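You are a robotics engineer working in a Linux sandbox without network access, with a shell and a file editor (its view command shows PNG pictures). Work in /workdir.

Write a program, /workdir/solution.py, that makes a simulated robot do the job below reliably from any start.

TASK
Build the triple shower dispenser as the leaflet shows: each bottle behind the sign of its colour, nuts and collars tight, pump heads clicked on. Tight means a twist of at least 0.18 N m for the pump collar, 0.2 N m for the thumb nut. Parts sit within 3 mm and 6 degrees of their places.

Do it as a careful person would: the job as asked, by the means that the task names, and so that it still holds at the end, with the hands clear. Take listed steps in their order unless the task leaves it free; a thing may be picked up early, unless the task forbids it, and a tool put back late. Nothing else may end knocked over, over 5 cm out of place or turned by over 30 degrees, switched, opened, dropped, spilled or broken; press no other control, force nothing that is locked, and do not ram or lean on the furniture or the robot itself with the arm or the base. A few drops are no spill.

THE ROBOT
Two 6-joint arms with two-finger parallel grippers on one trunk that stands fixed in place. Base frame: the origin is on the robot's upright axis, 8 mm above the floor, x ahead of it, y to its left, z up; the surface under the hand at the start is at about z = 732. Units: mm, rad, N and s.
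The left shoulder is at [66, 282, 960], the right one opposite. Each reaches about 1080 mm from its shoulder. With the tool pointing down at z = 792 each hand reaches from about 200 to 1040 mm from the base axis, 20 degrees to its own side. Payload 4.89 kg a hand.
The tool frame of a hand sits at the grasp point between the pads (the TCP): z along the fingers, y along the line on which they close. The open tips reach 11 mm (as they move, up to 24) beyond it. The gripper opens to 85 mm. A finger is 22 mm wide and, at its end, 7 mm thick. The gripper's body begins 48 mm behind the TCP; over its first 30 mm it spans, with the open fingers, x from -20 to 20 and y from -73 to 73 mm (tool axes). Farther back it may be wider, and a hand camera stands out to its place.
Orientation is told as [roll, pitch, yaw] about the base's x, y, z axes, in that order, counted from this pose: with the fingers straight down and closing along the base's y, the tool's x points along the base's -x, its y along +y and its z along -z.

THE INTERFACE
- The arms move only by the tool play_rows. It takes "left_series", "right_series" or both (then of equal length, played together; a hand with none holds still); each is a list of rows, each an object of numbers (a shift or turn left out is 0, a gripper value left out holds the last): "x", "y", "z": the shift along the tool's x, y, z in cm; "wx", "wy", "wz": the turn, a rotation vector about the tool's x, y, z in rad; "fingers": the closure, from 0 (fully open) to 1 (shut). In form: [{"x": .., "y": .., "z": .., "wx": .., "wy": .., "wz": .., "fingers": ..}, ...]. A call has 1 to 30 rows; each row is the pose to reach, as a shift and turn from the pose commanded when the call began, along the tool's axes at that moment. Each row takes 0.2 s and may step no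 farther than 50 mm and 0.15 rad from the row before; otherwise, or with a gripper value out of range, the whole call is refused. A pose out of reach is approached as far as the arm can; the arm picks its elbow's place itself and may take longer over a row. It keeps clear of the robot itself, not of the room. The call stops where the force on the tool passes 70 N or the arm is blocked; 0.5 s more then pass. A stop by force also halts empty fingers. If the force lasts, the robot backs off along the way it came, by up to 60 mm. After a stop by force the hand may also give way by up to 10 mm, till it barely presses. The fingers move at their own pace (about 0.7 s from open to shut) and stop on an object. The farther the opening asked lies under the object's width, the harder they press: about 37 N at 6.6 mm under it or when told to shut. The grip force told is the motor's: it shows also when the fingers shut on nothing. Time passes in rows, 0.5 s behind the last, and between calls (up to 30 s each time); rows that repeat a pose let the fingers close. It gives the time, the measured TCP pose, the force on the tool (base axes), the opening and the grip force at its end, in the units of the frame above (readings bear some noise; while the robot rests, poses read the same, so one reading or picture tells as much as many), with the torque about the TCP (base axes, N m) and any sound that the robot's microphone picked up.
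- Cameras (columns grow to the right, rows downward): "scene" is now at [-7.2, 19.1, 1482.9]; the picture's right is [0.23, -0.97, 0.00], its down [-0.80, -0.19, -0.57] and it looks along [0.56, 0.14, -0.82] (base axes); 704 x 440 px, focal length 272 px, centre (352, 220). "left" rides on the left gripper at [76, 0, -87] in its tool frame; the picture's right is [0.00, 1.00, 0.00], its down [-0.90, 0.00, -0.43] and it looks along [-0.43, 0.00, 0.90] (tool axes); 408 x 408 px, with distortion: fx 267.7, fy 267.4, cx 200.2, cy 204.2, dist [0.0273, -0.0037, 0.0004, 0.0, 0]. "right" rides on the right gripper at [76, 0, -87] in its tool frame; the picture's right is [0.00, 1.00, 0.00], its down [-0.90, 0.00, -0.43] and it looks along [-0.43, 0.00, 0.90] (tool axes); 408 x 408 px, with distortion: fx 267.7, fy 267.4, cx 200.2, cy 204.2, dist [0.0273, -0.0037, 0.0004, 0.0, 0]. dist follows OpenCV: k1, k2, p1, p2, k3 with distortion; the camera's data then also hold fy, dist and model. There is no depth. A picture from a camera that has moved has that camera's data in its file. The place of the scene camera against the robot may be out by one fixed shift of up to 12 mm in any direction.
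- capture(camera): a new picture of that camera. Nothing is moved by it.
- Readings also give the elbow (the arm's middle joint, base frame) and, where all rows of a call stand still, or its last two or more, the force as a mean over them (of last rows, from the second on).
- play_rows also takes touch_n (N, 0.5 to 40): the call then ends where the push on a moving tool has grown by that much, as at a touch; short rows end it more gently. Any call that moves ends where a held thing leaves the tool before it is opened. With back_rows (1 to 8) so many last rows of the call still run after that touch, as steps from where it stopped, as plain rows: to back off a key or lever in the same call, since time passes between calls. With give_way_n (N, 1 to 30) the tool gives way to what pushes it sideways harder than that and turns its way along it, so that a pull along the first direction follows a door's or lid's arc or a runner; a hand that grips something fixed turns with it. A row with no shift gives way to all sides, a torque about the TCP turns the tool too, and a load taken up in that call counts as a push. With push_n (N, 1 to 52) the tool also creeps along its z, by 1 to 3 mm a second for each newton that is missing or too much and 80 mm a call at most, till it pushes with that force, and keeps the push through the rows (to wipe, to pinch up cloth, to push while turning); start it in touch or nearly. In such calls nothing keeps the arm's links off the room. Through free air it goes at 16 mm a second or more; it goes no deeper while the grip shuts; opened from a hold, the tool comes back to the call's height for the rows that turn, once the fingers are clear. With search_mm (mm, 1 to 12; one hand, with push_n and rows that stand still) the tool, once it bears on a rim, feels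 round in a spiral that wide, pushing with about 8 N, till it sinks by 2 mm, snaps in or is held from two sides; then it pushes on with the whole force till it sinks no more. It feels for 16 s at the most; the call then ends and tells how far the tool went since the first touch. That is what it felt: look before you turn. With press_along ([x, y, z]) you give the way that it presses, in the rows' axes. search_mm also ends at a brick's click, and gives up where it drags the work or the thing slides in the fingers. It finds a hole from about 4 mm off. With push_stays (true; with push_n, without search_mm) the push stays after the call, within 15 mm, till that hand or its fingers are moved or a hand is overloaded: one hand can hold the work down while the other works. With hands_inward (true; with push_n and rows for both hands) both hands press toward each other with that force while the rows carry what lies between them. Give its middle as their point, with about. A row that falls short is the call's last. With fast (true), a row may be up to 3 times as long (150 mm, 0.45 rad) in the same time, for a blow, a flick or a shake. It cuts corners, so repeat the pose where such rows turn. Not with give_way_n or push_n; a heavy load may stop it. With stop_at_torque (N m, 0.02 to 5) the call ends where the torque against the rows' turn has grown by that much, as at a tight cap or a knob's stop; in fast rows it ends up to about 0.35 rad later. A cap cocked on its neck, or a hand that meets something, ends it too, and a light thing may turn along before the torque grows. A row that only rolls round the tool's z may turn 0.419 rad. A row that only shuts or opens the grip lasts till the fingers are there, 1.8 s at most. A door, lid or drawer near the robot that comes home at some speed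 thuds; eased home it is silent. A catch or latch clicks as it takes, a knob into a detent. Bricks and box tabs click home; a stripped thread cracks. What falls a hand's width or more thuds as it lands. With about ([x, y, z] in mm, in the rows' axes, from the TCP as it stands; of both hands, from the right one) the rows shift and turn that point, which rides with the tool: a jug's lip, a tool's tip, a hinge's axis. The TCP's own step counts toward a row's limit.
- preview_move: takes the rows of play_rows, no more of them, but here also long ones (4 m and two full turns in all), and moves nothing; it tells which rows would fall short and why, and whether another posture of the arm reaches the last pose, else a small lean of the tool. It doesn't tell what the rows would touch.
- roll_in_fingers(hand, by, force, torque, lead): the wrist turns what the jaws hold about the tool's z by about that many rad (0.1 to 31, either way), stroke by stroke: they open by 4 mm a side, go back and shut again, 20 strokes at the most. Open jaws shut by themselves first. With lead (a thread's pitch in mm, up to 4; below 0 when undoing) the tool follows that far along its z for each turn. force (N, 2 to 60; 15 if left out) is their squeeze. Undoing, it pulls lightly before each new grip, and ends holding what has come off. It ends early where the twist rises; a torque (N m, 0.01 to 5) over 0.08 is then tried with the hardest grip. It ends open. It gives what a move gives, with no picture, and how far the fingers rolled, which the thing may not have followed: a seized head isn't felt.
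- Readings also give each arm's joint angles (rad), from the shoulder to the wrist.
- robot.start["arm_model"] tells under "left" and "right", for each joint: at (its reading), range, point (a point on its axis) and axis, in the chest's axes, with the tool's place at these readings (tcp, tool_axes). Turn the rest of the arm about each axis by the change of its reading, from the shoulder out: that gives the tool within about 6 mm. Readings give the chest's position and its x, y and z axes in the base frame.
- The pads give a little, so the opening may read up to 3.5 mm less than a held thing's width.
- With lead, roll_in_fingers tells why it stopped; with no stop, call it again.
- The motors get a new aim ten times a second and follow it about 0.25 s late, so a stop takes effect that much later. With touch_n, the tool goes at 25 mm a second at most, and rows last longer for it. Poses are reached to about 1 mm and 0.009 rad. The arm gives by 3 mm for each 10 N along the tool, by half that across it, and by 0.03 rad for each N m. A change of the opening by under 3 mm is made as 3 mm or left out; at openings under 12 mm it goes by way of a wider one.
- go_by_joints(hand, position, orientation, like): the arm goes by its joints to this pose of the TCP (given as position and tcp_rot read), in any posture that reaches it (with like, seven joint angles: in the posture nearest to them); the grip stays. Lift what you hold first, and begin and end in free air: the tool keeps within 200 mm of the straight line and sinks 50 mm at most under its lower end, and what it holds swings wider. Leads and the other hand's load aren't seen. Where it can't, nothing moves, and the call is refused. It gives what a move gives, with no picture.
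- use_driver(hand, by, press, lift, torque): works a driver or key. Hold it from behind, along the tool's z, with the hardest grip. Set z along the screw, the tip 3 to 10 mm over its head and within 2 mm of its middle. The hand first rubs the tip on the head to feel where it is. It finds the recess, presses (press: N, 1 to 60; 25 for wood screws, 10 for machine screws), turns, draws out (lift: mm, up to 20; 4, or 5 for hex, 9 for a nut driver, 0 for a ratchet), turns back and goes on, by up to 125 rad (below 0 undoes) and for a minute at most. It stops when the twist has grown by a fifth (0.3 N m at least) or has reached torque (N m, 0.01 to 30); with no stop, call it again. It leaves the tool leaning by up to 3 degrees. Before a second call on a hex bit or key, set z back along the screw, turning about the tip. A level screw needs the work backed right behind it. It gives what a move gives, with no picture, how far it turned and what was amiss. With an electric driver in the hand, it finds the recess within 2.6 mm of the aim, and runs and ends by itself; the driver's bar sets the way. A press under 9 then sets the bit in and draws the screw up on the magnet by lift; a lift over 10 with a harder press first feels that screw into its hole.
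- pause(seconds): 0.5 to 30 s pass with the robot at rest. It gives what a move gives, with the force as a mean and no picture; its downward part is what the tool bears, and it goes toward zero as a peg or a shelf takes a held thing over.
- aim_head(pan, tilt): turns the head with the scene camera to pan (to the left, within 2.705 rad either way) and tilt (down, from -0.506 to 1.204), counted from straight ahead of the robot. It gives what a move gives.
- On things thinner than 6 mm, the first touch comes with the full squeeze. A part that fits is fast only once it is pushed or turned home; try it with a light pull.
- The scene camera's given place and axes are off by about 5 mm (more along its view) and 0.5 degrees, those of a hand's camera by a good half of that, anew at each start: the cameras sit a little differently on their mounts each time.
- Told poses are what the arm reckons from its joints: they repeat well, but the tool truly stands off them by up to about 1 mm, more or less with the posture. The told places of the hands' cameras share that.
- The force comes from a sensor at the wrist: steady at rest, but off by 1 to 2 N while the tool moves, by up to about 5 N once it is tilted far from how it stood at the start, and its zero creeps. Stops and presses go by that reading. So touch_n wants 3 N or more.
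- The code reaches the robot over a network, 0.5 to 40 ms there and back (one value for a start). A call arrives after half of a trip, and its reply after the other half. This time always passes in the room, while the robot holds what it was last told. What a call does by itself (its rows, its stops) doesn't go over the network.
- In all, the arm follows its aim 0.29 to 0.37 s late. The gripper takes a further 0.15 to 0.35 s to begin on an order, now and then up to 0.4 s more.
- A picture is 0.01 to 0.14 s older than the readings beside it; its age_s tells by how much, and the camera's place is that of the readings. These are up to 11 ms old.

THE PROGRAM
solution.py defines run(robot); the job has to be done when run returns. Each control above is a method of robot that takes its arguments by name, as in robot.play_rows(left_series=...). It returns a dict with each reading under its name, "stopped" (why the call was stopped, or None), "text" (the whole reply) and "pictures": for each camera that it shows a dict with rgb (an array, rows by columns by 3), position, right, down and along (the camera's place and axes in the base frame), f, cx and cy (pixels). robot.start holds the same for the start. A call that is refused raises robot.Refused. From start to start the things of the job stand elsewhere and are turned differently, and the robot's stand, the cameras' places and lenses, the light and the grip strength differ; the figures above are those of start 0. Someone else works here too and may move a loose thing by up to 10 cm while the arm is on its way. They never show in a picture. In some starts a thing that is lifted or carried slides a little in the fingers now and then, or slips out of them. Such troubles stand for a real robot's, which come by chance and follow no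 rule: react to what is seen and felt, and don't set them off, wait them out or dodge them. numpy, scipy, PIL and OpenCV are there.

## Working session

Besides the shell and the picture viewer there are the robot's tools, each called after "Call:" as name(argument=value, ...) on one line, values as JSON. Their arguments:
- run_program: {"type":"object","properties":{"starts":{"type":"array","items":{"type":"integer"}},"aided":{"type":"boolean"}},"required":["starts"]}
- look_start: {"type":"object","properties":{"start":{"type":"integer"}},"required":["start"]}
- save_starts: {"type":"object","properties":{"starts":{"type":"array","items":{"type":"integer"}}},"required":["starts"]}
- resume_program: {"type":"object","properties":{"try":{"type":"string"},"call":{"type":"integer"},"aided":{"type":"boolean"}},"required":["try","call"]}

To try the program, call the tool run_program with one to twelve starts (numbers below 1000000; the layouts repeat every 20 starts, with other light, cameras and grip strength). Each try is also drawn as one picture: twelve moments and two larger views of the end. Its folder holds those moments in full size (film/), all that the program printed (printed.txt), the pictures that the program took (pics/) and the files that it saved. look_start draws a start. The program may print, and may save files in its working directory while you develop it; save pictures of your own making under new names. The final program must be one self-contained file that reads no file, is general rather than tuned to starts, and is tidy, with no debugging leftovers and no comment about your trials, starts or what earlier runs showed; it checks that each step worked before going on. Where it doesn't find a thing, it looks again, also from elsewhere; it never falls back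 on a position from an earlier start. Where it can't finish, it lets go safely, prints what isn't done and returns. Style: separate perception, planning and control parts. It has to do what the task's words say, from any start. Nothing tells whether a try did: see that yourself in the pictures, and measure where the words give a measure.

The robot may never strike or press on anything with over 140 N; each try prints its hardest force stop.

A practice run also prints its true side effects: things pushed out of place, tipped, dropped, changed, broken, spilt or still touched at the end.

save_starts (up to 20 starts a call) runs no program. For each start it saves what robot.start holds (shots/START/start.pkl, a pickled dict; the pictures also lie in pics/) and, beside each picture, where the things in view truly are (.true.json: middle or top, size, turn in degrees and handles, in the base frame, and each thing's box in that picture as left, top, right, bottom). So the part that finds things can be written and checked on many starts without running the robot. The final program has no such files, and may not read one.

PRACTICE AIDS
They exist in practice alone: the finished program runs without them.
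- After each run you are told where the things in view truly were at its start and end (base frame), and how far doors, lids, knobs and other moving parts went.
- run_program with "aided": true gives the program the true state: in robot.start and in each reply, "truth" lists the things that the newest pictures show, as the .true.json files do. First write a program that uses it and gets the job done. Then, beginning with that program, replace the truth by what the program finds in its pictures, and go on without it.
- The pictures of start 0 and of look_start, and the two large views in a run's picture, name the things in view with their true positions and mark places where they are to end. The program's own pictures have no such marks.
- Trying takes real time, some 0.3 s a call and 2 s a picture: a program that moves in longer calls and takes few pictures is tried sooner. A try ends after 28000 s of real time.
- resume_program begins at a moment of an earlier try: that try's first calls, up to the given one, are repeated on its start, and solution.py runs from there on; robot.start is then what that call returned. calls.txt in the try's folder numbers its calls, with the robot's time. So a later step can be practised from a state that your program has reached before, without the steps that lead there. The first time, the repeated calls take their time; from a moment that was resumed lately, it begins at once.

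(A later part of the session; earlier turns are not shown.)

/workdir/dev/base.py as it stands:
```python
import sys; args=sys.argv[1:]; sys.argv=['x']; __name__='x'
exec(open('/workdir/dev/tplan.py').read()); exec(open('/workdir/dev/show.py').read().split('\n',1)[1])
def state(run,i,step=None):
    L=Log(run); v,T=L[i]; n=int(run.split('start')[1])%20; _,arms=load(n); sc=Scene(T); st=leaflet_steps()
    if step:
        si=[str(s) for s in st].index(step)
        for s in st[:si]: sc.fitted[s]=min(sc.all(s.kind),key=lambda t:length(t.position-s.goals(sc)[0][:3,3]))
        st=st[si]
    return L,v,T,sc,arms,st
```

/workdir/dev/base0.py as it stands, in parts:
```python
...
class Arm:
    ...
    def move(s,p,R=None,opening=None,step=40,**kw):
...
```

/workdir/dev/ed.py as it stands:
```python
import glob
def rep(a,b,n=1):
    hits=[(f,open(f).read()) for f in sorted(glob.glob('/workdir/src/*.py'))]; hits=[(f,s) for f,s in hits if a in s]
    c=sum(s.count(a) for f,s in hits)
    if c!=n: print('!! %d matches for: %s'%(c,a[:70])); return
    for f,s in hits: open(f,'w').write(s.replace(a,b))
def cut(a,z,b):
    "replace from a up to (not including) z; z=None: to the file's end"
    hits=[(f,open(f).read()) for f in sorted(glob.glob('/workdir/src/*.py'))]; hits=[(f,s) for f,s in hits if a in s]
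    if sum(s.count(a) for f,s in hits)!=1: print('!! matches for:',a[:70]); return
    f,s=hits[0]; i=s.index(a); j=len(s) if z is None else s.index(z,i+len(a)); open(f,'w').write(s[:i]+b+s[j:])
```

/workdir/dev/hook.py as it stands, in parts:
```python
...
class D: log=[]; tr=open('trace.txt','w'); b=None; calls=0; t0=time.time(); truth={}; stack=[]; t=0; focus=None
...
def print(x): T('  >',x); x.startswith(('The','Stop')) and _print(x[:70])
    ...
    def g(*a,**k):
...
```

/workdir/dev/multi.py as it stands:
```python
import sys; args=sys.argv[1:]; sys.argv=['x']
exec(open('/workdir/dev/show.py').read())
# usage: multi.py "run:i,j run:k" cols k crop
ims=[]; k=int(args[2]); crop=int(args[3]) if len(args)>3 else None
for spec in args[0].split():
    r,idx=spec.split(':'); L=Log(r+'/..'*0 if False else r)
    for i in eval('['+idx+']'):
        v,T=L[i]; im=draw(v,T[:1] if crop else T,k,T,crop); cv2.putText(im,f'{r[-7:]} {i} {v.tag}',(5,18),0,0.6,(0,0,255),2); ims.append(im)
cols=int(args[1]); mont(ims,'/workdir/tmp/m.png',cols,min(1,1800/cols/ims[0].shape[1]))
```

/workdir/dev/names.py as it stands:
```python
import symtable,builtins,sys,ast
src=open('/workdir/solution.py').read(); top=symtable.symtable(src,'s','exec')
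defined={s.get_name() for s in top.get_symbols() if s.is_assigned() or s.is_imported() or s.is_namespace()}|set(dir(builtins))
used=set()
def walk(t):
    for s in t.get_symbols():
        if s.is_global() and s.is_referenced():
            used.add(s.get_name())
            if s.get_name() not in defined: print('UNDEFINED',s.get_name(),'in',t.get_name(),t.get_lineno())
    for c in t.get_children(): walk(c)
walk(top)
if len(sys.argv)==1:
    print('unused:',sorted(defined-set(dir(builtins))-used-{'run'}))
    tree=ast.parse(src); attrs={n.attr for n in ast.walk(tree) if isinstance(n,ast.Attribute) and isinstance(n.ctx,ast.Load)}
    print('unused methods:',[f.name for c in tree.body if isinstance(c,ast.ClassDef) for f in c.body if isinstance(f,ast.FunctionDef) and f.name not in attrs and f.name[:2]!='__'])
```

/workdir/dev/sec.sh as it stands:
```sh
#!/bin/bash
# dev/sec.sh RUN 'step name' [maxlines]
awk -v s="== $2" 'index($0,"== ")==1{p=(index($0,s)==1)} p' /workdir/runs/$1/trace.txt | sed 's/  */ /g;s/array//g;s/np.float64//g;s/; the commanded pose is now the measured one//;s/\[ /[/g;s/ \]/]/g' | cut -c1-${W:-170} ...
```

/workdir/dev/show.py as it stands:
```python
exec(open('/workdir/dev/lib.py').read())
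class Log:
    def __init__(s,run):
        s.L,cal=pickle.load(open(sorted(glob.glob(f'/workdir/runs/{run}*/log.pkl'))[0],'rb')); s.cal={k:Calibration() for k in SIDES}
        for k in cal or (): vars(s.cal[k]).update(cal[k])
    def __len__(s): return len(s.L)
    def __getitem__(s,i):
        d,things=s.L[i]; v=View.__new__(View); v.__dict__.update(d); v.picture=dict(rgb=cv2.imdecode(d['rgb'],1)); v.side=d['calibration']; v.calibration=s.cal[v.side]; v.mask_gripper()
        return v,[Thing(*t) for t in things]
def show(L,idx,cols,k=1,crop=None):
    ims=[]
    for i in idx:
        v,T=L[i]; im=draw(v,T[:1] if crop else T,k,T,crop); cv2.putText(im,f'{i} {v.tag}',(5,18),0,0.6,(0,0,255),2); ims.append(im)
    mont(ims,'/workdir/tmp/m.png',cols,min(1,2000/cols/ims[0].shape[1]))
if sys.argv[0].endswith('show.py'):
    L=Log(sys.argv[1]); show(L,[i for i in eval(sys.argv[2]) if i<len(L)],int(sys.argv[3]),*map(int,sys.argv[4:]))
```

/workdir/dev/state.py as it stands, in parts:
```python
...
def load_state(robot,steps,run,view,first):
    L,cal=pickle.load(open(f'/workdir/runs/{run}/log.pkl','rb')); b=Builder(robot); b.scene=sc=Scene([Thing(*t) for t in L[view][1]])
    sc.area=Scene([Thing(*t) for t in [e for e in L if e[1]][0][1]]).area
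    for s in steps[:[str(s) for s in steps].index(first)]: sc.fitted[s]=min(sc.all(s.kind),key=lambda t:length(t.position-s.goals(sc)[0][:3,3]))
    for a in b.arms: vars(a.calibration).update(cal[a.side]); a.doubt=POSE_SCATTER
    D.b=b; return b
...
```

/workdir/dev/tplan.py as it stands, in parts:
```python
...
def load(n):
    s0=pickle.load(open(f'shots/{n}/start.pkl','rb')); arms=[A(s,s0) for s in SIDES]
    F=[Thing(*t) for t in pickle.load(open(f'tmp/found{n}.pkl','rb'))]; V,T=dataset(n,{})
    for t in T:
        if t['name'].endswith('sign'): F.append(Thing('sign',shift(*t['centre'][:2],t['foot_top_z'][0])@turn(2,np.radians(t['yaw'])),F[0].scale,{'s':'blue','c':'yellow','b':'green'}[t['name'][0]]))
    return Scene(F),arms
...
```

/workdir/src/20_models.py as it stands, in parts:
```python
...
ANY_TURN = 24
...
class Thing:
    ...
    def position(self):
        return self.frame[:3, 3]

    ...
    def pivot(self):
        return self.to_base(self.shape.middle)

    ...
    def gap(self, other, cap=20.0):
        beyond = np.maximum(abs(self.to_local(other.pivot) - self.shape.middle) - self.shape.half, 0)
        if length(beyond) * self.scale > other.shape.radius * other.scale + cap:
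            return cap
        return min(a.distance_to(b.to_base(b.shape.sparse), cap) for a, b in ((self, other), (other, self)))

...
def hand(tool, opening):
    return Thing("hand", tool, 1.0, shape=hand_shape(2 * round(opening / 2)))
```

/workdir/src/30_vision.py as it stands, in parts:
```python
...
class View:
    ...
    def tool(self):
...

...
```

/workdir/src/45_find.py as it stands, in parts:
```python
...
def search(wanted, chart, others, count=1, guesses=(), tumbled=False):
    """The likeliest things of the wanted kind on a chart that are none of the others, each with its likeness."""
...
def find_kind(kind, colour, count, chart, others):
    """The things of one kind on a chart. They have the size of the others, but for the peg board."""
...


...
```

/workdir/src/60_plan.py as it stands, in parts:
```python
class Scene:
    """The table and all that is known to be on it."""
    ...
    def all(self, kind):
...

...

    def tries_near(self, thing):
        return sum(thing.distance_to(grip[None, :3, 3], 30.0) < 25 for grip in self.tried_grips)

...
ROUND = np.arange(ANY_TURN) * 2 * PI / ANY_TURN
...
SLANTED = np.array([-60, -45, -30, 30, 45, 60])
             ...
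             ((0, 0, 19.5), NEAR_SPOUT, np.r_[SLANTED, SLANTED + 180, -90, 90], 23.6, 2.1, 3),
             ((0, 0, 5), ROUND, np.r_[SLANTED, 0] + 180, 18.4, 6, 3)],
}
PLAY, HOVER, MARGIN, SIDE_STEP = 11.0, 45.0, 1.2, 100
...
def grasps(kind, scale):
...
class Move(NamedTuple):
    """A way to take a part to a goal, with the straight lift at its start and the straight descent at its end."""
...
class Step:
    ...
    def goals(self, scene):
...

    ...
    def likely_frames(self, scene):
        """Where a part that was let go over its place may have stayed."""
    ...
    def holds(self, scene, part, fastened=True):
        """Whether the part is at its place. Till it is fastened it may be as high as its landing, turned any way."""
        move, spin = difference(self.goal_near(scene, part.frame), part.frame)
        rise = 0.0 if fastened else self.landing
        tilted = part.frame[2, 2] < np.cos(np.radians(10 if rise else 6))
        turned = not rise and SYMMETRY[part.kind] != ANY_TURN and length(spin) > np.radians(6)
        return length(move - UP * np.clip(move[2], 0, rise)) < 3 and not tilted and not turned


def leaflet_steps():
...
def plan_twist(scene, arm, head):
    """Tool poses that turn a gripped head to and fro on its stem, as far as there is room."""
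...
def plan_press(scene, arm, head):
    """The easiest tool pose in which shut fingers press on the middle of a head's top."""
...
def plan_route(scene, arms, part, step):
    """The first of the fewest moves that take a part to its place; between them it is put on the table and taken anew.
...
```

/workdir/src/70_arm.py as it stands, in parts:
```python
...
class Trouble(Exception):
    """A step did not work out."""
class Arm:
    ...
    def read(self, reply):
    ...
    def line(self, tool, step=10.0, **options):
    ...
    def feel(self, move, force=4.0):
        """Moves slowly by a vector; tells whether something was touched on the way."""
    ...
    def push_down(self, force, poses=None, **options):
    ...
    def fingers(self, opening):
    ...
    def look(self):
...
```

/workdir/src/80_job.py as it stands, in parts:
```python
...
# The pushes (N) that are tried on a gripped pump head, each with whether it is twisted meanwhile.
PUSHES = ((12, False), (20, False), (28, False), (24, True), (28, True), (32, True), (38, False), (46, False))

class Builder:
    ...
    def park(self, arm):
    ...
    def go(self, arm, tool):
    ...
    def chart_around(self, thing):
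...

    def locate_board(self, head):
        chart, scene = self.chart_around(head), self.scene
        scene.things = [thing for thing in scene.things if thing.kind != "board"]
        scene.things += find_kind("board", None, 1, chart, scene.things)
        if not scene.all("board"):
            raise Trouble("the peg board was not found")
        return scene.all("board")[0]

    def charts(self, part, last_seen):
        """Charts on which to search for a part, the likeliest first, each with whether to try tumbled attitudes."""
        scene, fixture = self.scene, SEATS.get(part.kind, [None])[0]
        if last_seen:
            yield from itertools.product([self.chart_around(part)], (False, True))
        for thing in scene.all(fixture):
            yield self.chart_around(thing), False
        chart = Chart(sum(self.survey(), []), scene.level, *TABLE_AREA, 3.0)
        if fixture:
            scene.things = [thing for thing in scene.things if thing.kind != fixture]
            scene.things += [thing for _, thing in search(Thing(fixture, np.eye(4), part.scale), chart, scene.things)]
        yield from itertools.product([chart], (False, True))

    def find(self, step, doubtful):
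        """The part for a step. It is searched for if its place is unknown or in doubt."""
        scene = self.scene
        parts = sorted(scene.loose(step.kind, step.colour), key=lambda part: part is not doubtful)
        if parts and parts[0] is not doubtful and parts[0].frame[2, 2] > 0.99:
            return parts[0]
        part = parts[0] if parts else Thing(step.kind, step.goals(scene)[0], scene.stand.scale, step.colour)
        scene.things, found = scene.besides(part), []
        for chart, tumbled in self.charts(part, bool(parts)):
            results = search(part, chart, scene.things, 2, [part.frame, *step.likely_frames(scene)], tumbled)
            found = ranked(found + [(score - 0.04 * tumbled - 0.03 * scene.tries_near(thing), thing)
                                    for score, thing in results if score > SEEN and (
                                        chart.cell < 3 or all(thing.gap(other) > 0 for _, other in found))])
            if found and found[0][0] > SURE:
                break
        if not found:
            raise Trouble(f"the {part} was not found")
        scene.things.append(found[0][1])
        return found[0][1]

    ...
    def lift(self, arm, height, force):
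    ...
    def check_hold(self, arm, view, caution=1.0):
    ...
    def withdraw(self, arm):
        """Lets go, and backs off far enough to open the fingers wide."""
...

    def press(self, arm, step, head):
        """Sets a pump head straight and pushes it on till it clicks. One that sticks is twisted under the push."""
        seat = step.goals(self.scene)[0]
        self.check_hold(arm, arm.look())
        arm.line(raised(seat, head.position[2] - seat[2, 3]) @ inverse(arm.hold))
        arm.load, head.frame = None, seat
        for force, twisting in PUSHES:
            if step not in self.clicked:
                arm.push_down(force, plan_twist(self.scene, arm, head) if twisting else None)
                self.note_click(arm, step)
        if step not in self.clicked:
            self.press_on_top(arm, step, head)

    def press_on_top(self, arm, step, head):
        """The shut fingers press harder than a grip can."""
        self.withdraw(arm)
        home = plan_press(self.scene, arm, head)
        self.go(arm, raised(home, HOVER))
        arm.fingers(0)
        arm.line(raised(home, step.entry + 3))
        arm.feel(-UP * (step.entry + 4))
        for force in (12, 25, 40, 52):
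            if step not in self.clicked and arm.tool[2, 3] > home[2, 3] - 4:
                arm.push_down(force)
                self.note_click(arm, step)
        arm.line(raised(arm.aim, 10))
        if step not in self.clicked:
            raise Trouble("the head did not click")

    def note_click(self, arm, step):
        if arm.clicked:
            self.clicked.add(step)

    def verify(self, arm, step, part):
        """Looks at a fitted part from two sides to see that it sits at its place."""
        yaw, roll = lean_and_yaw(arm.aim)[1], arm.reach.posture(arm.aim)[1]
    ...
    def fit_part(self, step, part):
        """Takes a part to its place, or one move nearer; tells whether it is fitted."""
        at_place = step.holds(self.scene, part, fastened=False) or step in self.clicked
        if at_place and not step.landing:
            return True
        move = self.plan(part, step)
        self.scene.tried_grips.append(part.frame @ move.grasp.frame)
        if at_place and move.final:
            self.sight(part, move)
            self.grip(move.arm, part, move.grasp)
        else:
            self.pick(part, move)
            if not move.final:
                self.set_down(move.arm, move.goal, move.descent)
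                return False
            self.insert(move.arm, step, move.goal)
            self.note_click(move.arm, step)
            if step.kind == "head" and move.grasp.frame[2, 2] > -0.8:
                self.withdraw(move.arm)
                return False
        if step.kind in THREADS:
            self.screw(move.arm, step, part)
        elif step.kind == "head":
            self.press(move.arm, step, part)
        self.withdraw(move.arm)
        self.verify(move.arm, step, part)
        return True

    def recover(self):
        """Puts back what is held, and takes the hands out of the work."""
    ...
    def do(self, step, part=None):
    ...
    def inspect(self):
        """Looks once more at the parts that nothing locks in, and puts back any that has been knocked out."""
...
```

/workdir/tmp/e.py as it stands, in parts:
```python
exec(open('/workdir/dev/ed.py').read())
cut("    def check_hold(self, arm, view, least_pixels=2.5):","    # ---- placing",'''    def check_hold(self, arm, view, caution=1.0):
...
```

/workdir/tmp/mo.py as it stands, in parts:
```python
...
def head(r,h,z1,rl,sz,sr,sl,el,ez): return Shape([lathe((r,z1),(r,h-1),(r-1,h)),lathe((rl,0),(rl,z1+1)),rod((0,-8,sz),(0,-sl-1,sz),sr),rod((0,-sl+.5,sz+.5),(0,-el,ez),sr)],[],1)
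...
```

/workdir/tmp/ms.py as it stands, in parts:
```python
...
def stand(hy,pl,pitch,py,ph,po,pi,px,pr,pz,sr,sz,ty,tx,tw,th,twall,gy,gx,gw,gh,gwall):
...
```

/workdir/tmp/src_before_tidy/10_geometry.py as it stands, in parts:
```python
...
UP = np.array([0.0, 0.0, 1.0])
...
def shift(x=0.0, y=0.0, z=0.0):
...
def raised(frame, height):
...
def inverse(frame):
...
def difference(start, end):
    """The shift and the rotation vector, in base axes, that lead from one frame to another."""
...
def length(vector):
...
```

```bash
cd /workdir && ls runs/047_start205 runs/047_start205/film; python3 - <<'E'
import glob,re,numpy as np
S={}
for d in glob.glob('runs/0[34][078]_*'):
    try: lines=open(d+'/trace.txt').read().split('\n')
    except: continue
    for l in lines:
        if l.startswith('=='): k=[w for w in l.split() if w in 'tray sign bottle bar nut insert collar head'.split()][:1]
        if l.strip().startswith('verify'):
            a,b=[np.array(x.split(),float) for x in re.findall(r'\[(.*?)\]',l)]
            S.setdefault(k[0],[]).append(np.r_[a,b])
np.set_printoptions(precision=1,suppress=True,linewidth=200)
for k,s in S.items():
    s=np.array(s); print(k,len(s),'med',np.median(abs(s),0),'p95',np.percentile(abs(s),95,0),'yaw top',np.sort(abs(s[:,5]))[-5:])
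E
W=150 dev/sec.sh 047_start205 'left head' 40 | tail -16
```

```text
runs/047_start205:
calls.txt
film
film.png
log.pkl
pics
printed.txt
solution.py
trace.txt

runs/047_start205/film:
00_0s.png
01_41s.png
02_134s.png
03_198s.png
04_318s.png
05_442s.png
06_678s.png
07_1010s.png
08_1315s.png
09_1598s.png
10_2040s.png
11_2318s.png
tray 27 med [0.4 0.3 0.4 0.  0.  0.1] p95 [0.6 0.7 1.1 0.8 1.5 0.3] yaw top [0.2 0.2 0.3 0.3 0.3]
sign 85 med [0.2 0.3 0.4 0.  0.  0.1] p95 [0.7 0.8 1.4 0.  0.  0.8] yaw top [0.8 0.9 1.2 1.2 1.3]
bottle 81 med [0.2 0.3 0.  0.  0.  0.3] p95 [0.8 0.9 0.7 0.  0.  0.9] yaw top [0.9 0.9 1.  1.7 2.1]
bar 27 med [0.3 0.2 0.3 0.  0.  0.1] p95 [0.7 0.7 1.4 0.9 2.2 0.4] yaw top [0.2 0.2 0.3 0.4 0.5]
nut 54 med [0.1 0.1 0.2 0.  0.  0. ] p95 [0.5 0.5 0.7 0.  0.  0. ] yaw top [0. 0. 0. 0. 0.]
insert 81 med [0.3 0.3 0.3 0.  0.  0. ] p95 [0.8 0.8 1.  0.  0.  0. ] yaw top [0. 0. 0. 0. 0.]
collar 81 med [0.3 0.3 0.2 0.  0.  0. ] p95 [0.7 0.8 0.7 0.  0.  0. ] yaw top [0. 0. 0. 0. 0.]
head 78 med [0.  0.  0.  0.  0.  0.5] p95 [0.8 0.7 0.6 0.  0.  1.4] yaw top [1.4 1.5 1.7 5.7 7.5]
 pick left at [576. 200.3 10.2] up 81 cost 3.0 tilt 60 lift 30 
 sight [0.2 -0.6 0.4] [3.4 1. 0.2] like 0.78 0.77
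 held 25.2/25.3 t2003.8
 stand 0.80 [-0.7 -0. 0.] [0. 0. -0.4]
 lower [-0.4 0.2 8.4] [0.1 0.2 -0.1] [0.9 -0.2 -3.6]
 search head [('0.73', ([466.6, -29.1, 167.4]), 0)]
 pick right at [466.6 -29.1 167.4] up 0 cost 0.0 tilt 0 lift 30 
 sight [0.4 0.3 0.] [-0. 0. -0.1] like 0.74 0.75
 held 25.6/25.3 t2082.5
 push (12,) {} [0.4 0.4 -0.2] [-0. -0.2 -0.] [-1.2 -1.2 12.3]
 push (20,) {} [0.3 -0.3 -0.1] [0.2 -0.1 -0.] [-3.1 -0.6 20.2]
 push (28,) {} [0.1 0.4 -0.1] [-0.2 0.1 0.4] [-2.2 -1.6 27.1]
 ~ t2097.6 | heard snap open 25.6 [467.2 -27.1 937.4] [-0.4 -0.5 24.8]
 push (24,) twist {} [0. 0.2 -5.8] [0.1 -0.4 -0.2] [-0.4 -0.5 24.8]
 stand 0.71 [0.1 0.3 0.] [0. 0. 0.3]
 verify 0.79 [0. 0. 0.] [0. 0. -0.5]
```

```bash
cd /workdir && python3 - <<'E'
exec(open('/workdir/dev/ed.py').read())
rep('(32, True), (38, False), (46, False))','(32, True), (40, False))')
cut('    def press(self, arm, step, head):','    def note_click(','''    def press(self, arm, step, head):
        """Sets a pump head straight and pushes it on till it clicks. One that sticks is twisted under the push."""
        seat = step.goals(self.scene)[0]
        self.check_hold(arm, arm.look())
        arm.line(raised(seat, head.position[2] - seat[2, 3]) @ inverse(arm.hold))
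        arm.load, head.frame = None, seat
        for force, twisting in itertools.takewhile(lambda _: step not in self.clicked, PUSHES):
            if (arm.tool @ arm.hold)[2, 3] < seat[2, 3] - 3:
                arm.load = head
                self.lift(arm, HOVER, 8)
                raise Trouble("the head missed its stem")
            arm.push_down(force, plan_twist(self.scene, arm, head) if twisting else None)
            self.note_click(arm, step)
        if step in self.clicked:
            arm.push_down(25)
        else:
            self.press_on_top(arm, step, head)

    def press_on_top(self, arm, step, head):
        """The shut fingers press harder than a grip can."""
        self.withdraw(arm)
        home = plan_press(self.scene, arm, head)
        self.go(arm, raised(home, HOVER))
        arm.fingers(0)
        arm.line(raised(home, step.entry + 3))
        touched = arm.feel(-UP * (step.entry + 4))
        for force in (12, 25, 40, 52):
            if touched and step not in self.clicked and arm.tool[2, 3] > home[2, 3] - 4:
                arm.push_down(force)
                self.note_click(arm, step)
        arm.line(raised(arm.aim, 10))
        if step not in self.clicked:
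            raise Trouble("the head did not click")

''')
rep('SYMMETRY[part.kind] != ANY_TURN and length(spin) > np.radians(6)','SYMMETRY[part.kind] != ANY_TURN and abs(spin[2]) > np.radians(3.5)')
rep('''            if step.kind == "head" and move.grasp.frame[2, 2] > -0.8:
''','''            swung = move.arm.hold[:3, 2] @ move.grasp.frame[2, :3] < 0.99
            if step.landing and (swung or move.grasp.frame[2, 2] > -0.8):
''')
E
sed -n 1255,1262p runs/047_start235/calls.txt | cut -c1-400; python3 dev/multi.py "047_start235:212,213,220,221" 4 3 70
```

```text
1255 2716.4 s pause
1256 2717.2 s play_rows
1257 2718.3 s pause
1258 2721.2 s play_rows
1259 2722.3 s pause
1260 2723.7 s play_rows
1261 2724.8 s pause
1262 2727.2 s play_rows
```

View /workdir/tmp/m.png

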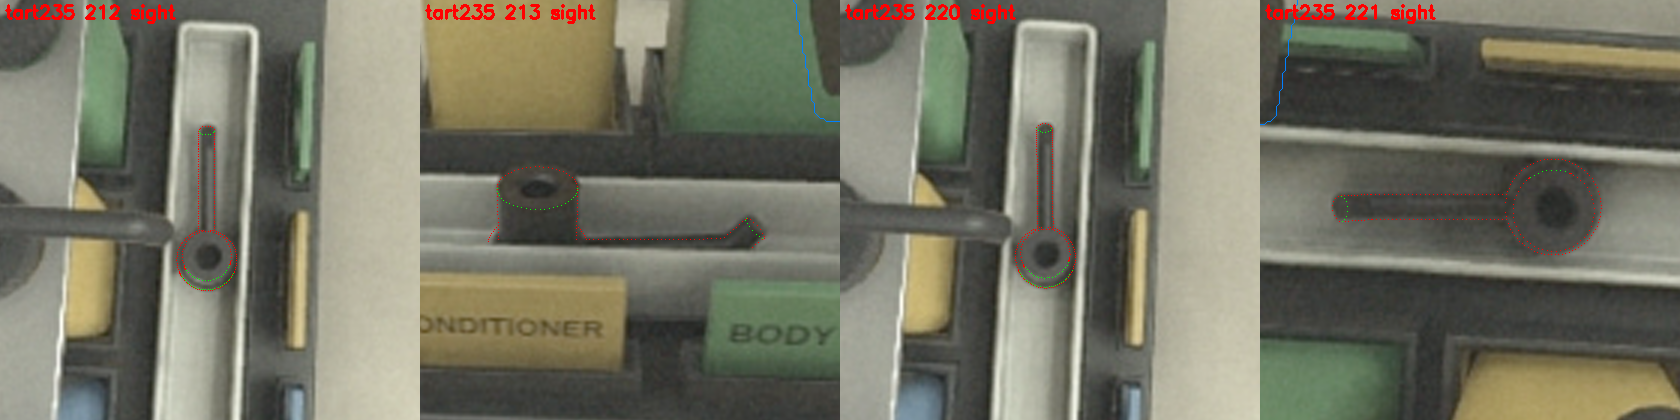

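```bash
cd /workdir && sed -n 1,57p src/20_models.py && sed -n 100,194p src/20_models.py | grep -n -A32 'def tip_depth' ; cat > tmp/t.py <<'E'
exec(open('/workdir/dev/base.py').read())
for i in (213,221):
    L,v,T,sc,arms,st=state('047_start235',i,'right head')
    part=T[0]; arm=[a for a in arms if a.side==v.side][0]
    G=grasps('head',part.scale); g=min(G,key=lambda g:length(difference(part.frame@g.frame,v.tool)[1])*100+abs(g.cost-(3 if i==213 else 3.6)))
    tool=part.frame@g.frame; print(i,g.cost,g.width,part.scale, (inverse(sc.stand.frame)@tool)[:3].round(2).tolist())
    for back in (0,3,6,10,15,20,30,45):
        h=hand(tool@shift(z=-back),g.opening); print(back,[(str(t),round(float(h.gap(t)),1)) for t in T if h.gap(t)<8])
E
python3 tmp/t.py
```

```text
# =============================================================================
# MODELS: the kit's parts at their nominal size (the true size is measured), and the gripper
# =============================================================================
# The stand's frame lies on the table under its middle; its front, with the signs, is toward -y.
PLATE, PITCH, ROW_Y, TRAY_Y, SIGN_Y = 10.0, 66.0, 34.0, -26.2, -62.0
POST_X, POST_SHOULDER, POST_TOP = 122.0, 103.0, 123.5
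FENCE_TOP, SLOT_TOP, POCKET_TOP = 11.5, 18.2, 33.1
BOTTLE_TOP, BAR_TOP, FLANGE, INSERT_TOP, PEG_HEIGHT = 118.0, 5.0, 100.7, 134.0, 12.0
COLOUR_ORDER = ("blue", "yellow", "green")


def shaft(rim, floor):
    """The space under and just over an opening."""
    return np.vstack([rim + 25 * UP, rim * (1, 1, 0) + floor * UP])


def tray_shape():
    body = np.vstack([rectangle(99.7, 15.9, 20, rounding=5), rectangle(99, 15, 0, rounding=5)])
    rim = rectangle(96.9, 13.1, 20, rounding=2)
    return Shape([body], [(rim, 1)], hollows=[shaft(rim, 2.5)])


def stand_shape():
    solids = [block(140, 71.8, 0, 8.2), block(103.8, 18.8, 7, FENCE_TOP, y=TRAY_Y)]
    marks = [(rectangle(102.2, 17.3, FENCE_TOP, y=TRAY_Y), 1)]
    for x in (-PITCH, 0, PITCH):
        solids += [block(30, 30, 7, POCKET_TOP, x, ROW_Y), block(28.6, 5.6, 7, SLOT_TOP, x, SIGN_Y)]
        marks += [(rectangle(26.7, 26.7, POCKET_TOP, x, ROW_Y), 1), (rectangle(26.1, 3.1, SLOT_TOP, x, SIGN_Y), 1)]
    for x in (-POST_X, POST_X):
        solids += [lathe((7.25, 7), (7.25, POST_SHOULDER), x=x, y=ROW_Y),
                   lathe((3.6, POST_SHOULDER - 1), (3.6, POST_TOP), x=x, y=ROW_Y)]
    return Shape(solids, marks, 3.0, [shaft(rim, PLATE) for rim, _ in marks])


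def bottle_shape():
    body = [rectangle(half, half, z, rounding=rounding) for half, z, rounding in
            ((22.5, 0, 5.8), (24.7, 2.2, 8), (24.7, 84, 8), (22.9, 87.1, 6.5), (19.5, 88.5, 2))]
    return Shape([np.vstack(body), lathe((12.3, 87), (12.3, BOTTLE_TOP - 0.2))], [(ring(9.2, BOTTLE_TOP - 0.2), 1)])


def bar_shape():
    holes = [(15.1, x) for x in (-PITCH, 0, PITCH)] + [(4.7, x) for x in (-POST_X, POST_X)]
    return Shape([block(137.9, 21.7, 0, BAR_TOP)],
                 [(ring(radius, z, x), sign) for radius, x in holes for z, sign in ((BAR_TOP, 1), (0, -1))])


SHAPES = {
    "stand": stand_shape(),
    "bottle": bottle_shape(),
    "bar": bar_shape(),
    "tray": tray_shape(),
    "sign": Shape([block(24.9, 2, 0, 28)], step=1.0),
    "nut": Shape([lathe((13, 5), (13, 16)), lathe((8, 0), (8, 6))], [(ring(4.15, 16), 1), (ring(4.15, 0), -1)], 1.0),
    "collar": Shape([lathe((15.9, 0), (15.9, 17))], [(ring(7.85, 17), 1), (ring(13, 0), -1)], 1.0),
    "insert": Shape([lathe((12.05, FLANGE), (12.05, FLANGE + 2)), lathe((7.65, FLANGE + 1), (7.65, 116)),
                     lathe((3.95, 115), (3.95, INSERT_TOP)), lathe((2.3, 64), (7, 73), (7, FLANGE + 1)),
                     lathe((2.3, 0), (2.3, 65))], step=1.5),
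68:def tip_depth(opening):
69-    """How far the finger tips reach beyond the TCP."""
70-    return np.sqrt(57.2 ** 2 - (opening / 2 - 5.6) ** 2) - 32.7
71-
72-
73-def fingers_and_palm(opening):
74-    """Convex solids in the tool frame."""
75-    half, tip = opening / 2, tip_depth(opening)
76-    finger = [block(11, 3.7, tip - 37, tip, y=half + 3.7),
77-              block(7.5, 3, tip - 40, tip - 6, y=half + 10),
78-              np.vstack([block(19.5, 6, tip - 48, tip - 38, y=half + 7.3), block(19.5, 6, -82, -76, y=12.7)]),
79-              np.vstack([block(14, 12, tip - 56, tip - 43, y=half + 20),
80-                         block(14, 12, -74 - 0.4 * half, -62 - 0.4 * half, y=50 + 0.2 * half)])]
81-    palm = np.vstack([rectangle(15, 21, -48), rectangle(17, 42, -78)])
82-    return finger + [corners * (1, -1, 1) for corners in finger] + [palm]
83-
84-
85-@functools.cache
86-def hand_shape(opening):
87-    wrist = [block(17, 42, -101, -77), np.vstack([ring(42, z, count=12) for z in (-290, -100)])]
88-    camera = np.vstack([block(17, 16, -113, -83, x=76), block(4, 8, -124, -112, x=36)])
89-    return Shape(fingers_and_palm(opening) + wrist + [camera, block(12, 19, -118, -83, x=-41)], step=5.0)
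90-
91-
92-def hand(tool, opening):
93-    return Thing("hand", tool, 1.0, shape=hand_shape(2 * round(opening / 2)))
94-
95-
213 3.0 16.99900210122652 0.9238588098492674 [[0.04, -1.0, -0.03, 6.63], [-0.87, -0.05, 0.5, -34.52], [-0.5, 0.01, -0.87, 45.55]]
0 [('head', 2.8), ('tray', -0.8)]
3 [('head', 4.2), ('tray', -0.8)]
6 [('head', 5.5), ('tray', -0.8)]
10 [('head', 5.5), ('tray', 0.4)]
15 [('head', 5.5), ('tray', 3.4)]
20 [('head', 7.9)]
30 []
45 []
221 3.6 16.99900210122652 0.9238588098492674 [[-0.05, 1.0, -0.04, 6.61], [0.87, 0.07, 0.5, -35.2], [0.5, -0.01, -0.87, 47.36]]
0 [('head', 3.4), ('tray', -0.7), ('head', -1.4)]
3 [('head', 4.5), ('tray', -0.7), ('head', 1.6)]
6 [('head', 5.5), ('tray', -0.7), ('head', 4.6)]
10 [('head', 5.5), ('tray', 1.5)]
15 [('head', 5.8), ('tray', 5.0)]
20 []
30 []
45 []
```

```bash
cd /workdir && cat dev/troute.py; python3 - <<'E'
exec(open('/workdir/dev/ed.py').read())
rep('''np.r_[SLANTED, 0] + 180, 18.4, 6, 3)],''','''np.r_[SLANTED, 0] + 180, 18.4, 6, 3), ((0, 0, -3), ROUND, SLANTED + 180, 18.4, 9, 4)],''')
E
cat > tmp/t.py <<'E'
exec(open('/workdir/dev/base.py').read())
for i in (213,221):
    L,v,T,sc,arms,st=state('047_start235',i,'right head')
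    part=T[0]; t0=time.time(); m=plan_route(sc,arms,part,st); g=m.grasp
    tool=part.frame@g.frame; print(i,m.arm.side,g.cost,g.width,part.scale, (inverse(sc.stand.frame)@tool)[:3].round(2).tolist(),time.time()-t0)
    for back in (0,3,6,10,15,20,30,45):
        h=hand(tool@shift(z=-back),g.opening); print(back,[(str(t),round(float(h.gap(t)),1)) for t in T if h.gap(t)<8])
E
python3 tmp/t.py
```

```text
# usage: troute.py RUN view step : plan the route for the focus thing of that view
import sys; args=sys.argv[1:]; sys.argv=['x']; __name__='x'
exec(open('/workdir/dev/tplan.py').read()); exec(open('/workdir/dev/show.py').read().split('\n',1)[1])
L=Log(args[0]); v,T=L[int(args[1])]; n=int(args[0].split('start')[1])%20; _,arms=load(n); sc=Scene(T); st=leaflet_steps()
si=[str(s) for s in st].index(args[2])
for s in st[:si]: sc.fitted[s]=min(sc.all(s.kind),key=lambda t:length(t.position-s.goals(sc)[0][:3,3]))
tl=lambda t:np.degrees(np.arccos(-t[2,2].clip(-1,1)))
for p in sc.loose(st[si].kind,st[si].colour):
    print(p.position-[0,0,sc.level],180-tl(p.frame))
    for k in range(5):
        t0=time.time(); m=plan_route(sc,arms,p,st[si])
        if not m: print('  none'); break
        print('  ',m.arm.side,'w%.0f %.0f>%.0f up %.0f'%(m.grasp.width,tl(p.frame@m.grasp.frame),tl(m.goal@m.grasp.frame),180-tl(m.goal)),m.goal[:3,3],'t%.0f'%(time.time()-t0)); p.frame=m.goal
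        if m.final: break
    sc.things.remove(p)
213 right 4.0 16.99900210122652 0.9238588098492674 [[0.03, -1.0, -0.04, 6.73], [-0.71, -0.05, 0.7, -36.2], [-0.7, 0.01, -0.71, 47.9]] 84.00769925117493
0 [('head', 3.3), ('tray', 3.0), ('green sign', 7.8)]
3 [('head', 4.4), ('tray', 3.0)]
6 [('head', 5.5), ('tray', 2.5)]
10 [('head', 5.5), ('tray', 2.7)]
15 [('head', 6.9), ('tray', 4.3), ('yellow sign', 8.0)]
20 [('tray', 6.8), ('yellow sign', 7.8)]
30 []
45 []
221 right 4.0 16.99900210122652 0.9238588098492674 [[0.04, -1.0, -0.05, 6.69], [-0.71, -0.07, 0.7, -36.29], [-0.7, 0.01, -0.71, 48.66]] 88.9287211894989
0 [('head', 3.3), ('tray', 2.6)]
3 [('head', 4.4), ('tray', 3.3)]
6 [('head', 5.5), ('tray', 2.5)]
10 [('head', 5.5), ('tray', 3.3)]
15 [('head', 6.9), ('tray', 4.9)]
20 [('tray', 7.4)]
30 []
45 []
```

```bash
cd /workdir && python3 - <<'E'
exec(open('/workdir/dev/ed.py').read())
cut('    def locate_board(self, head):','    def charts(','''    def locate_board(self, head):
        """The peg board, measured anew, if it is seen about a head."""
        others = [thing for thing in self.scene.things if thing.kind != "board"]
        boards = find_kind("board", None, 1, self.chart_around(head), others)
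        self.scene.things = others + (boards or self.scene.all("board"))
        return boards[0] if boards else None

''')
rep('''    def tries_near(self, thing):''','''    def strays(self, thing):
        """Whether a thing lies well outside the kit's place, where the room's own things may be taken for it."""
        return (self.area @ (*thing.pivot[:2], 1)).max() > 130

    def tries_near(self, thing):''')
rep('''            results = search(part, chart, scene.things, 2, [part.frame, *step.likely_frames(scene)], tumbled)
''','''            results = search(part, chart, scene.things, 2, [part.frame, *step.likely_frames(scene)], tumbled)
            results = [(score - 0.12 * scene.strays(thing), thing) for score, thing in results]
''')
E
cat > tmp/t.py <<'E'
exec(open('/workdir/dev/base.py').read())
L=Log('047_start235'); v,T=L[20]; sc=Scene(T); print((sc.area@(913,602,1)).max(),(sc.area@(920,636,1)).max())
E
python3 tmp/t.py; W=170 dev/sec.sh 047_start235 'right head' 170 | grep -E 'search head|!!' | tail -32 | cut -c1-100
```

```text
408.4521615528605 425.9940991190191
 search head [('0.60', ([920. , 636.3, 11.6]), 26)]
 !! the fingers met something on the way to the head in grip [view 254 call 1437] 
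 search head [('0.78', ([479.8, 44.6, 35.2]), 179)]
 search head [('0.78', ([479.8, 44.7, 35.]), 179)]
 search head [('0.73', ([480.6, 45.2, 33.8]), 179)]
 search head [('0.74', ([481.2, 45.5, 33.4]), 177)]
 !! the fingers met something on the way to the head in grip [view 270 call 1506] 
 search head [('0.74', ([479.8, 44.5, 35.4]), 179)]
 search head [('0.74', ([479.8, 44.7, 34.9]), 179)]
 search head [('0.72', ([480.4, 45.4, 34.3]), 179)]
 search head [('0.74', ([482.3, 47.8, 28.7]), 168)]
 search head [('0.33', ([920.9, 712.4, 21.4]), 180)]
 search head [('0.38', ([871.4, 685.5, 38.2]), 49)]
 search head [('0.62', ([479.4, 45.1, 8.]), 0)]
 search head [('0.56', ([928. , 558.6, 4.5]), 37)]
 search head [('0.36', ([897.8, 673.6, 9.1]), 80)]
 search head [('0.39', ([873.5, 686.4, 35.4]), 49)]
 search head [('0.58', ([913.6, 577. , 10.]), 0)]
 search head [('0.58', ([921.2, 577.1, 6.2]), 18)]
 search head [('0.34', ([862.3, 723. , 16.9]), 20)]
 search head [('0.34', ([826.5, 735.6, 15.7]), 109)]
 search head [('0.69', ([480.2, 44.7, 6.2]), 0)]
 search head [('0.62', ([915.9, 598.8, 15.2]), 17)]
 search head [('0.35', ([904. , 475.4, 7.7]), 80)]
 search head [('0.34', ([936.7, 533.2, 19.9]), 129)]
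 search head [('0.64', ([479.8, 44.2, 6.1]), 0)]
 search head [('0.63', ([923.9, 626. , 10.2]), 33)]
 search head [('0.37', ([925.2, 532.8, 21.7]), 179)]
 search head [('0.33', ([937.2, 534. , 20.]), 125)]
 search head [('0.60', ([918.1, 430.4, 9.3]), 0)]
 search head [('0.59', ([929.3, 430.1, 8.1]), 32)]
 !! the right head could not be put in place in do [view 372 call 1867] 
```

```bash
cd /workdir && cat dev/state.py dev/x_jam.py dev/build.sh | cut -c1-260; python3 - <<'E'
import pickle
L,c=pickle.load(open('/workdir/runs/047_start235/log.pkl','rb'))
print([(i,L[i][0]['tag'],L[i][0]['call']) for i in range(199,208)])
E
grep -n capture runs/047_start235/calls.txt | sed -n 200,208p
```

```text
# ---- restore a logged scene (dev)
def load_state(robot,steps,run,view,first):
    L,cal=pickle.load(open(f'/workdir/runs/{run}/log.pkl','rb')); b=Builder(robot); b.scene=sc=Scene([Thing(*t) for t in L[view][1]])
    sc.area=Scene([Thing(*t) for t in [e for e in L if e[1]][0][1]]).area
    for s in steps[:[str(s) for s in steps].index(first)]: sc.fitted[s]=min(sc.all(s.kind),key=lambda t:length(t.position-s.goals(sc)[0][:3,3]))
    for a in b.arms: vars(a.calibration).update(cal[a.side]); a.doubt=POSE_SCATTER
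    D.b=b; return b
def judge(r): pass

def report(arm,seat,tag):
    t=min([t for t in arm.robot.capture(camera=arm.side)['truth'] if 'head' in t['name']]+[dict(centre=[0,0,0],tilt=-1,yaw=0,foot_top_z=[0,0])],key=lambda t:length(t['centre']-seat[:3,3]))
    T('@',tag,'z %.1f'%((arm.tool@arm.hold)[2,3]-seat[2,3]),'F',arm.force,'tq',100*np.array(arm.reply[arm.side+'_torque']),'true',t['tilt'],t['yaw'],'%.0f'%(t['foot_top_z'][0]-seat[2,3]),'CLICK'*arm.clicked)
def wiggle(arm,force,tilt,way,about):
    arm.play([nudged(arm.aim,way*r*np.array([np.cos(a),np.sin(a),0]),tilt*r*np.array([np.cos(a),np.sin(a),0]),about) for a,r in zip(np.arange(20)*PI/6,[.5]+[1]*13+[.5]+[0]*5)],push_n=force,press_along=(-arm.aim[2,:3]).tolist())

def _run(robot):
    steps=leaflet_steps(); b=load_state(robot,steps,'030_start145',144,'left head'); step=steps[-3]; arm=b.arms[0]; part=D.focus=b.scene.things[0]
    v=pickle.load(open('/workdir/runs/030_start145/log.pkl','rb'))[0][144][0]; arm.hold=inverse(arm.calibration.offset@v['told_tool'])@part.frame; arm.width=arm.opening
    seat=step.goals(b.scene)[0]; top=seat[:3,3]+10*UP; arm.resting=False; arm.rest(); report(arm,seat,'land')
    def twist(f,a): arm.play([nudged(arm.aim,spin=a*w*UP,about=top) for w in np.r_[np.sin(np.arange(1,25)*PI/12),0,0,0]],push_n=f,press_along=(-arm.aim[2,:3]).tolist())
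    #PRE
    b.withdraw(arm); report(arm,seat,'free'); part.frame=raised(seat,7); move=b.plan(part,step); b.sight(part,move); arm=move.arm; b.grip(arm,part,move.grasp); arm.load=None; report(arm,seat,'regrip')
    arm.line(raised(seat,part.position[2]-seat[2,3])@inverse(arm.hold)); report(arm,seat,'aligned')
    for f in (12,20,28):
        if not arm.clicked: arm.push_down(f); report(arm,seat,f)
    for f in (20,20,28,28):
        if not arm.clicked: twist(f,.5); report(arm,seat,('twist',f))
    b.withdraw(arm); report(arm,seat,'free'); b.verify(arm,step,part)
#!/bin/bash
# usage: dev/build.sh [extra dev files]  -> solution.py
cd /workdir; cat src/*.py "$@" > solution.py; python3 dev/names.py "$@"; rm -rf __pycache__
[(199, 'sight', 1127), (200, 'do', 1171), (201, 'do', 1174), (202, 'insert', 1175), (203, 'insert', 1178), (204, 'insert', 1186), (205, 'press', 1191), (206, 'locate_stand', 1233), (207, 'locate_stand', 1236)]
1125:1125 2387.7 s capture
1169:1169 2520.4 s capture
1172:1172 2522.4 s capture
1173:1173 2522.4 s capture
1176:1176 2528.5 s capture
1184:1184 2553.3 s capture
1189:1189 2559.0 s capture
1231:1231 2641.8 s capture
1234:1234 2648.2 s capture
```

```bash
cd /workdir && sed -n 1170,1172p runs/047_start235/calls.txt && cat > dev/x_slide.py <<'E'

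def _run(robot):
    steps=leaflet_steps(); b=load_state(robot,steps,'047_start235',201,'right head'); step=steps[-1]; arm=b.arms[1]; part=D.focus=b.scene.things[0]
    v=pickle.load(open('/workdir/runs/047_start235/log.pkl','rb'))[0][201][0]; arm.hold=inverse(arm.calibration.offset@v['told_tool'])@part.frame; arm.width=arm.opening; arm.load=part
    g=min(grasps('head',part.scale),key=lambda g:abs(g.frame-inverse(arm.hold))[:3]@[50,50,50,1]@np.ones(3))
    b.source=raised(part.frame,-52),30
    def plan(*a):
        del b.plan; return Move(arm,g,step.goals(b.scene)[0],30,12)
    def pick(*a): del b.pick
    def find(*a):
        del b.find; return part
    b.plan,b.pick,b.find=plan,pick,find
    b.do(step); b.inspect(); b.recover(); [b.park(a) for a in b.arms]
E
dev/build.sh dev/hook.py dev/state.py dev/x_slide.py; awk 'length>120' src/*.py
```

```text
1170 2521.3 s play_rows
1171 2522.3 s pause
1172 2522.4 s capture
```

Call:
resume_program(try="047_start235", call=1171)

```text
start 235: the program ran to its end; ended at 2661 s after 71 calls; force stops 0; side effects: none; picture: runs/048_start235/film.png
truly, at the start (base frame, mm): dispenser stand middle [502.0, 57.0, 790.0], turned -74.0 degrees; drip tray middle [725.0, 335.0, 742.0], turned -107.0 degrees; square bottle middle [553.0, 390.0, 787.0], turned -90.0 degrees; shampoo sign middle [405.0, 319.0, 751.0], turned -74.0 degrees; pump insert middle [562.0, -203.0, 803.0], turned -62.0 degrees; square bottle middle [474.0, 391.0, 787.0], turned -105.0 degrees; conditioner sign middle [370.0, 440.0, 751.0], turned -74.0 degrees; pump insert middle [587.0, -248.0, 803.0], turned -62.0 degrees; square bottle middle [534.0, 324.0, 787.0], turned -92.0 degrees; body wash sign middle [388.0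, 379.0, 751.0], turned -74.0 degrees; pump insert middle [611.0, -293.0, 803.0], turned -62.0 degrees; locking bar middle [319.0, 79.0, 750.0], turned -86.0 degrees; pump collar middle [478.0, -129.0, 741.0], turned 108.0 degrees; pump head middle [406.0, -204.0, 753.0], turned 151.0 degrees; pump collar middle [472.0, -233.0, 741.0], turned -169.0 degrees; pump head middle [390.0, -280.0, 754.0], turned -93.0 degrees
truly, at the end (base frame, mm): dispenser stand middle [501.0, 56.0, 790.0], turned -74.0 degrees; drip tray middle [478.0, 49.0, 751.0], turned 106.0 degrees; square bottle middle [515.0, 125.0, 797.0], turned -163.0 degrees; shampoo sign middle [430.0, 99.0, 755.0], turned -74.0 degrees; pump insert middle [532.0, 65.0, 821.0], turned -43.0 degrees; square bottle middle [532.0, 66.0, 797.0], turned -164.0 degrees; conditioner sign middle [447.0, 41.0, 755.0], turned -74.0 degrees; pump insert middle [515.0, 124.0, 821.0], turned -13.0 degrees; square bottle middle [549.0, 6.0, 797.0], turned -165.0 degrees; body wash sign middle [463.0, -18.0, 755.0], turned -74.0 degrees; pump insert middle [549.0, 6.0, 821.0], turned -31.0 degrees; locking bar middle [532.0, 65.0, 830.0], turned -74.0 degrees; pump collar middle [515.0, 125.0, 848.0], turned 131.0 degrees; pump head middle [497.0, 119.0, 882.0], turned -73.0 degrees; pump collar middle [549.0, 6.0, 848.0], turned -140.0 degrees; pump head middle [513.0, 60.0, 883.0], turned -74.0 degrees
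```

```bash
cd /workdir && tr -s ' ' < runs/048_start235/trace.txt | cut -c1-150
```

```text
== right head view 0 call 2 t 2522 real 2378
 hold SLID () [17.3 -0.1 6.1] [ 1.1 -28.4 -11.1] view 0
 stand 0.74 [ 0.2 -0.7 0. ] [ 0. 0. -0.2]
 lower [0.2 0.3 9.6] [0. 0. 0.2] [ 2.4 0.6 -0.8]
 search head [('0.84', array([549. , 7.1, 146.6]), 0)]
 pick right at [549. 7.1 146.6] up 0 cost 0.0 tilt 0 lift 30 
 sight [-0.2 0.1 0. ] [0. 0. 0.3] like 0.81 0.82
 held 22.0/21.8 t2606.3
 push (12,) {} [-0.1 -0.3 -3.1] [ 0.1 -0.1 0. ] [ 0.6 1.7 12.4]
 ~ t2613.0 | heard snap open 22.0 [549.1 6.8 905.2] [ 1. 1.5 15.5]
 push (20,) {} [ 0.2 0. -4.9] [ 0. -0.1 0. ] [ 1. 1.5 15.5]
 push (25,) {} [ 0.3 0.2 -0.1] [ 0. -0.1 0. ] [-0.7 0.2 24.3]
 stand 0.74 [-0. -0.2 0. ] [0. 0. 0.1]
 verify 0.86 [0. 0. 0.] [0. 0. 0.2]
 stand 0.70 [0. 0.2 0. ] [ 0. 0. -0.1]
== inspect tray 0.76 [0. 0. 0.] [0. 0. 0.]
== inspect blue sign 0.89 [ 0.4 0.2 -1.6] [ 0. 0. -0.2]
== inspect yellow sign 0.93 [-0.3 -0.3 0. ] [ 0. 0. -0.1]
== inspect green sign 0.90 [ 0.4 0.1 -1.4] [ 0. 0. -0.1]
END t 2661 real 2533 calls 73
```

```bash
cd /workdir
dev/build.sh dev/hook.py
```

```text
(no output)
```

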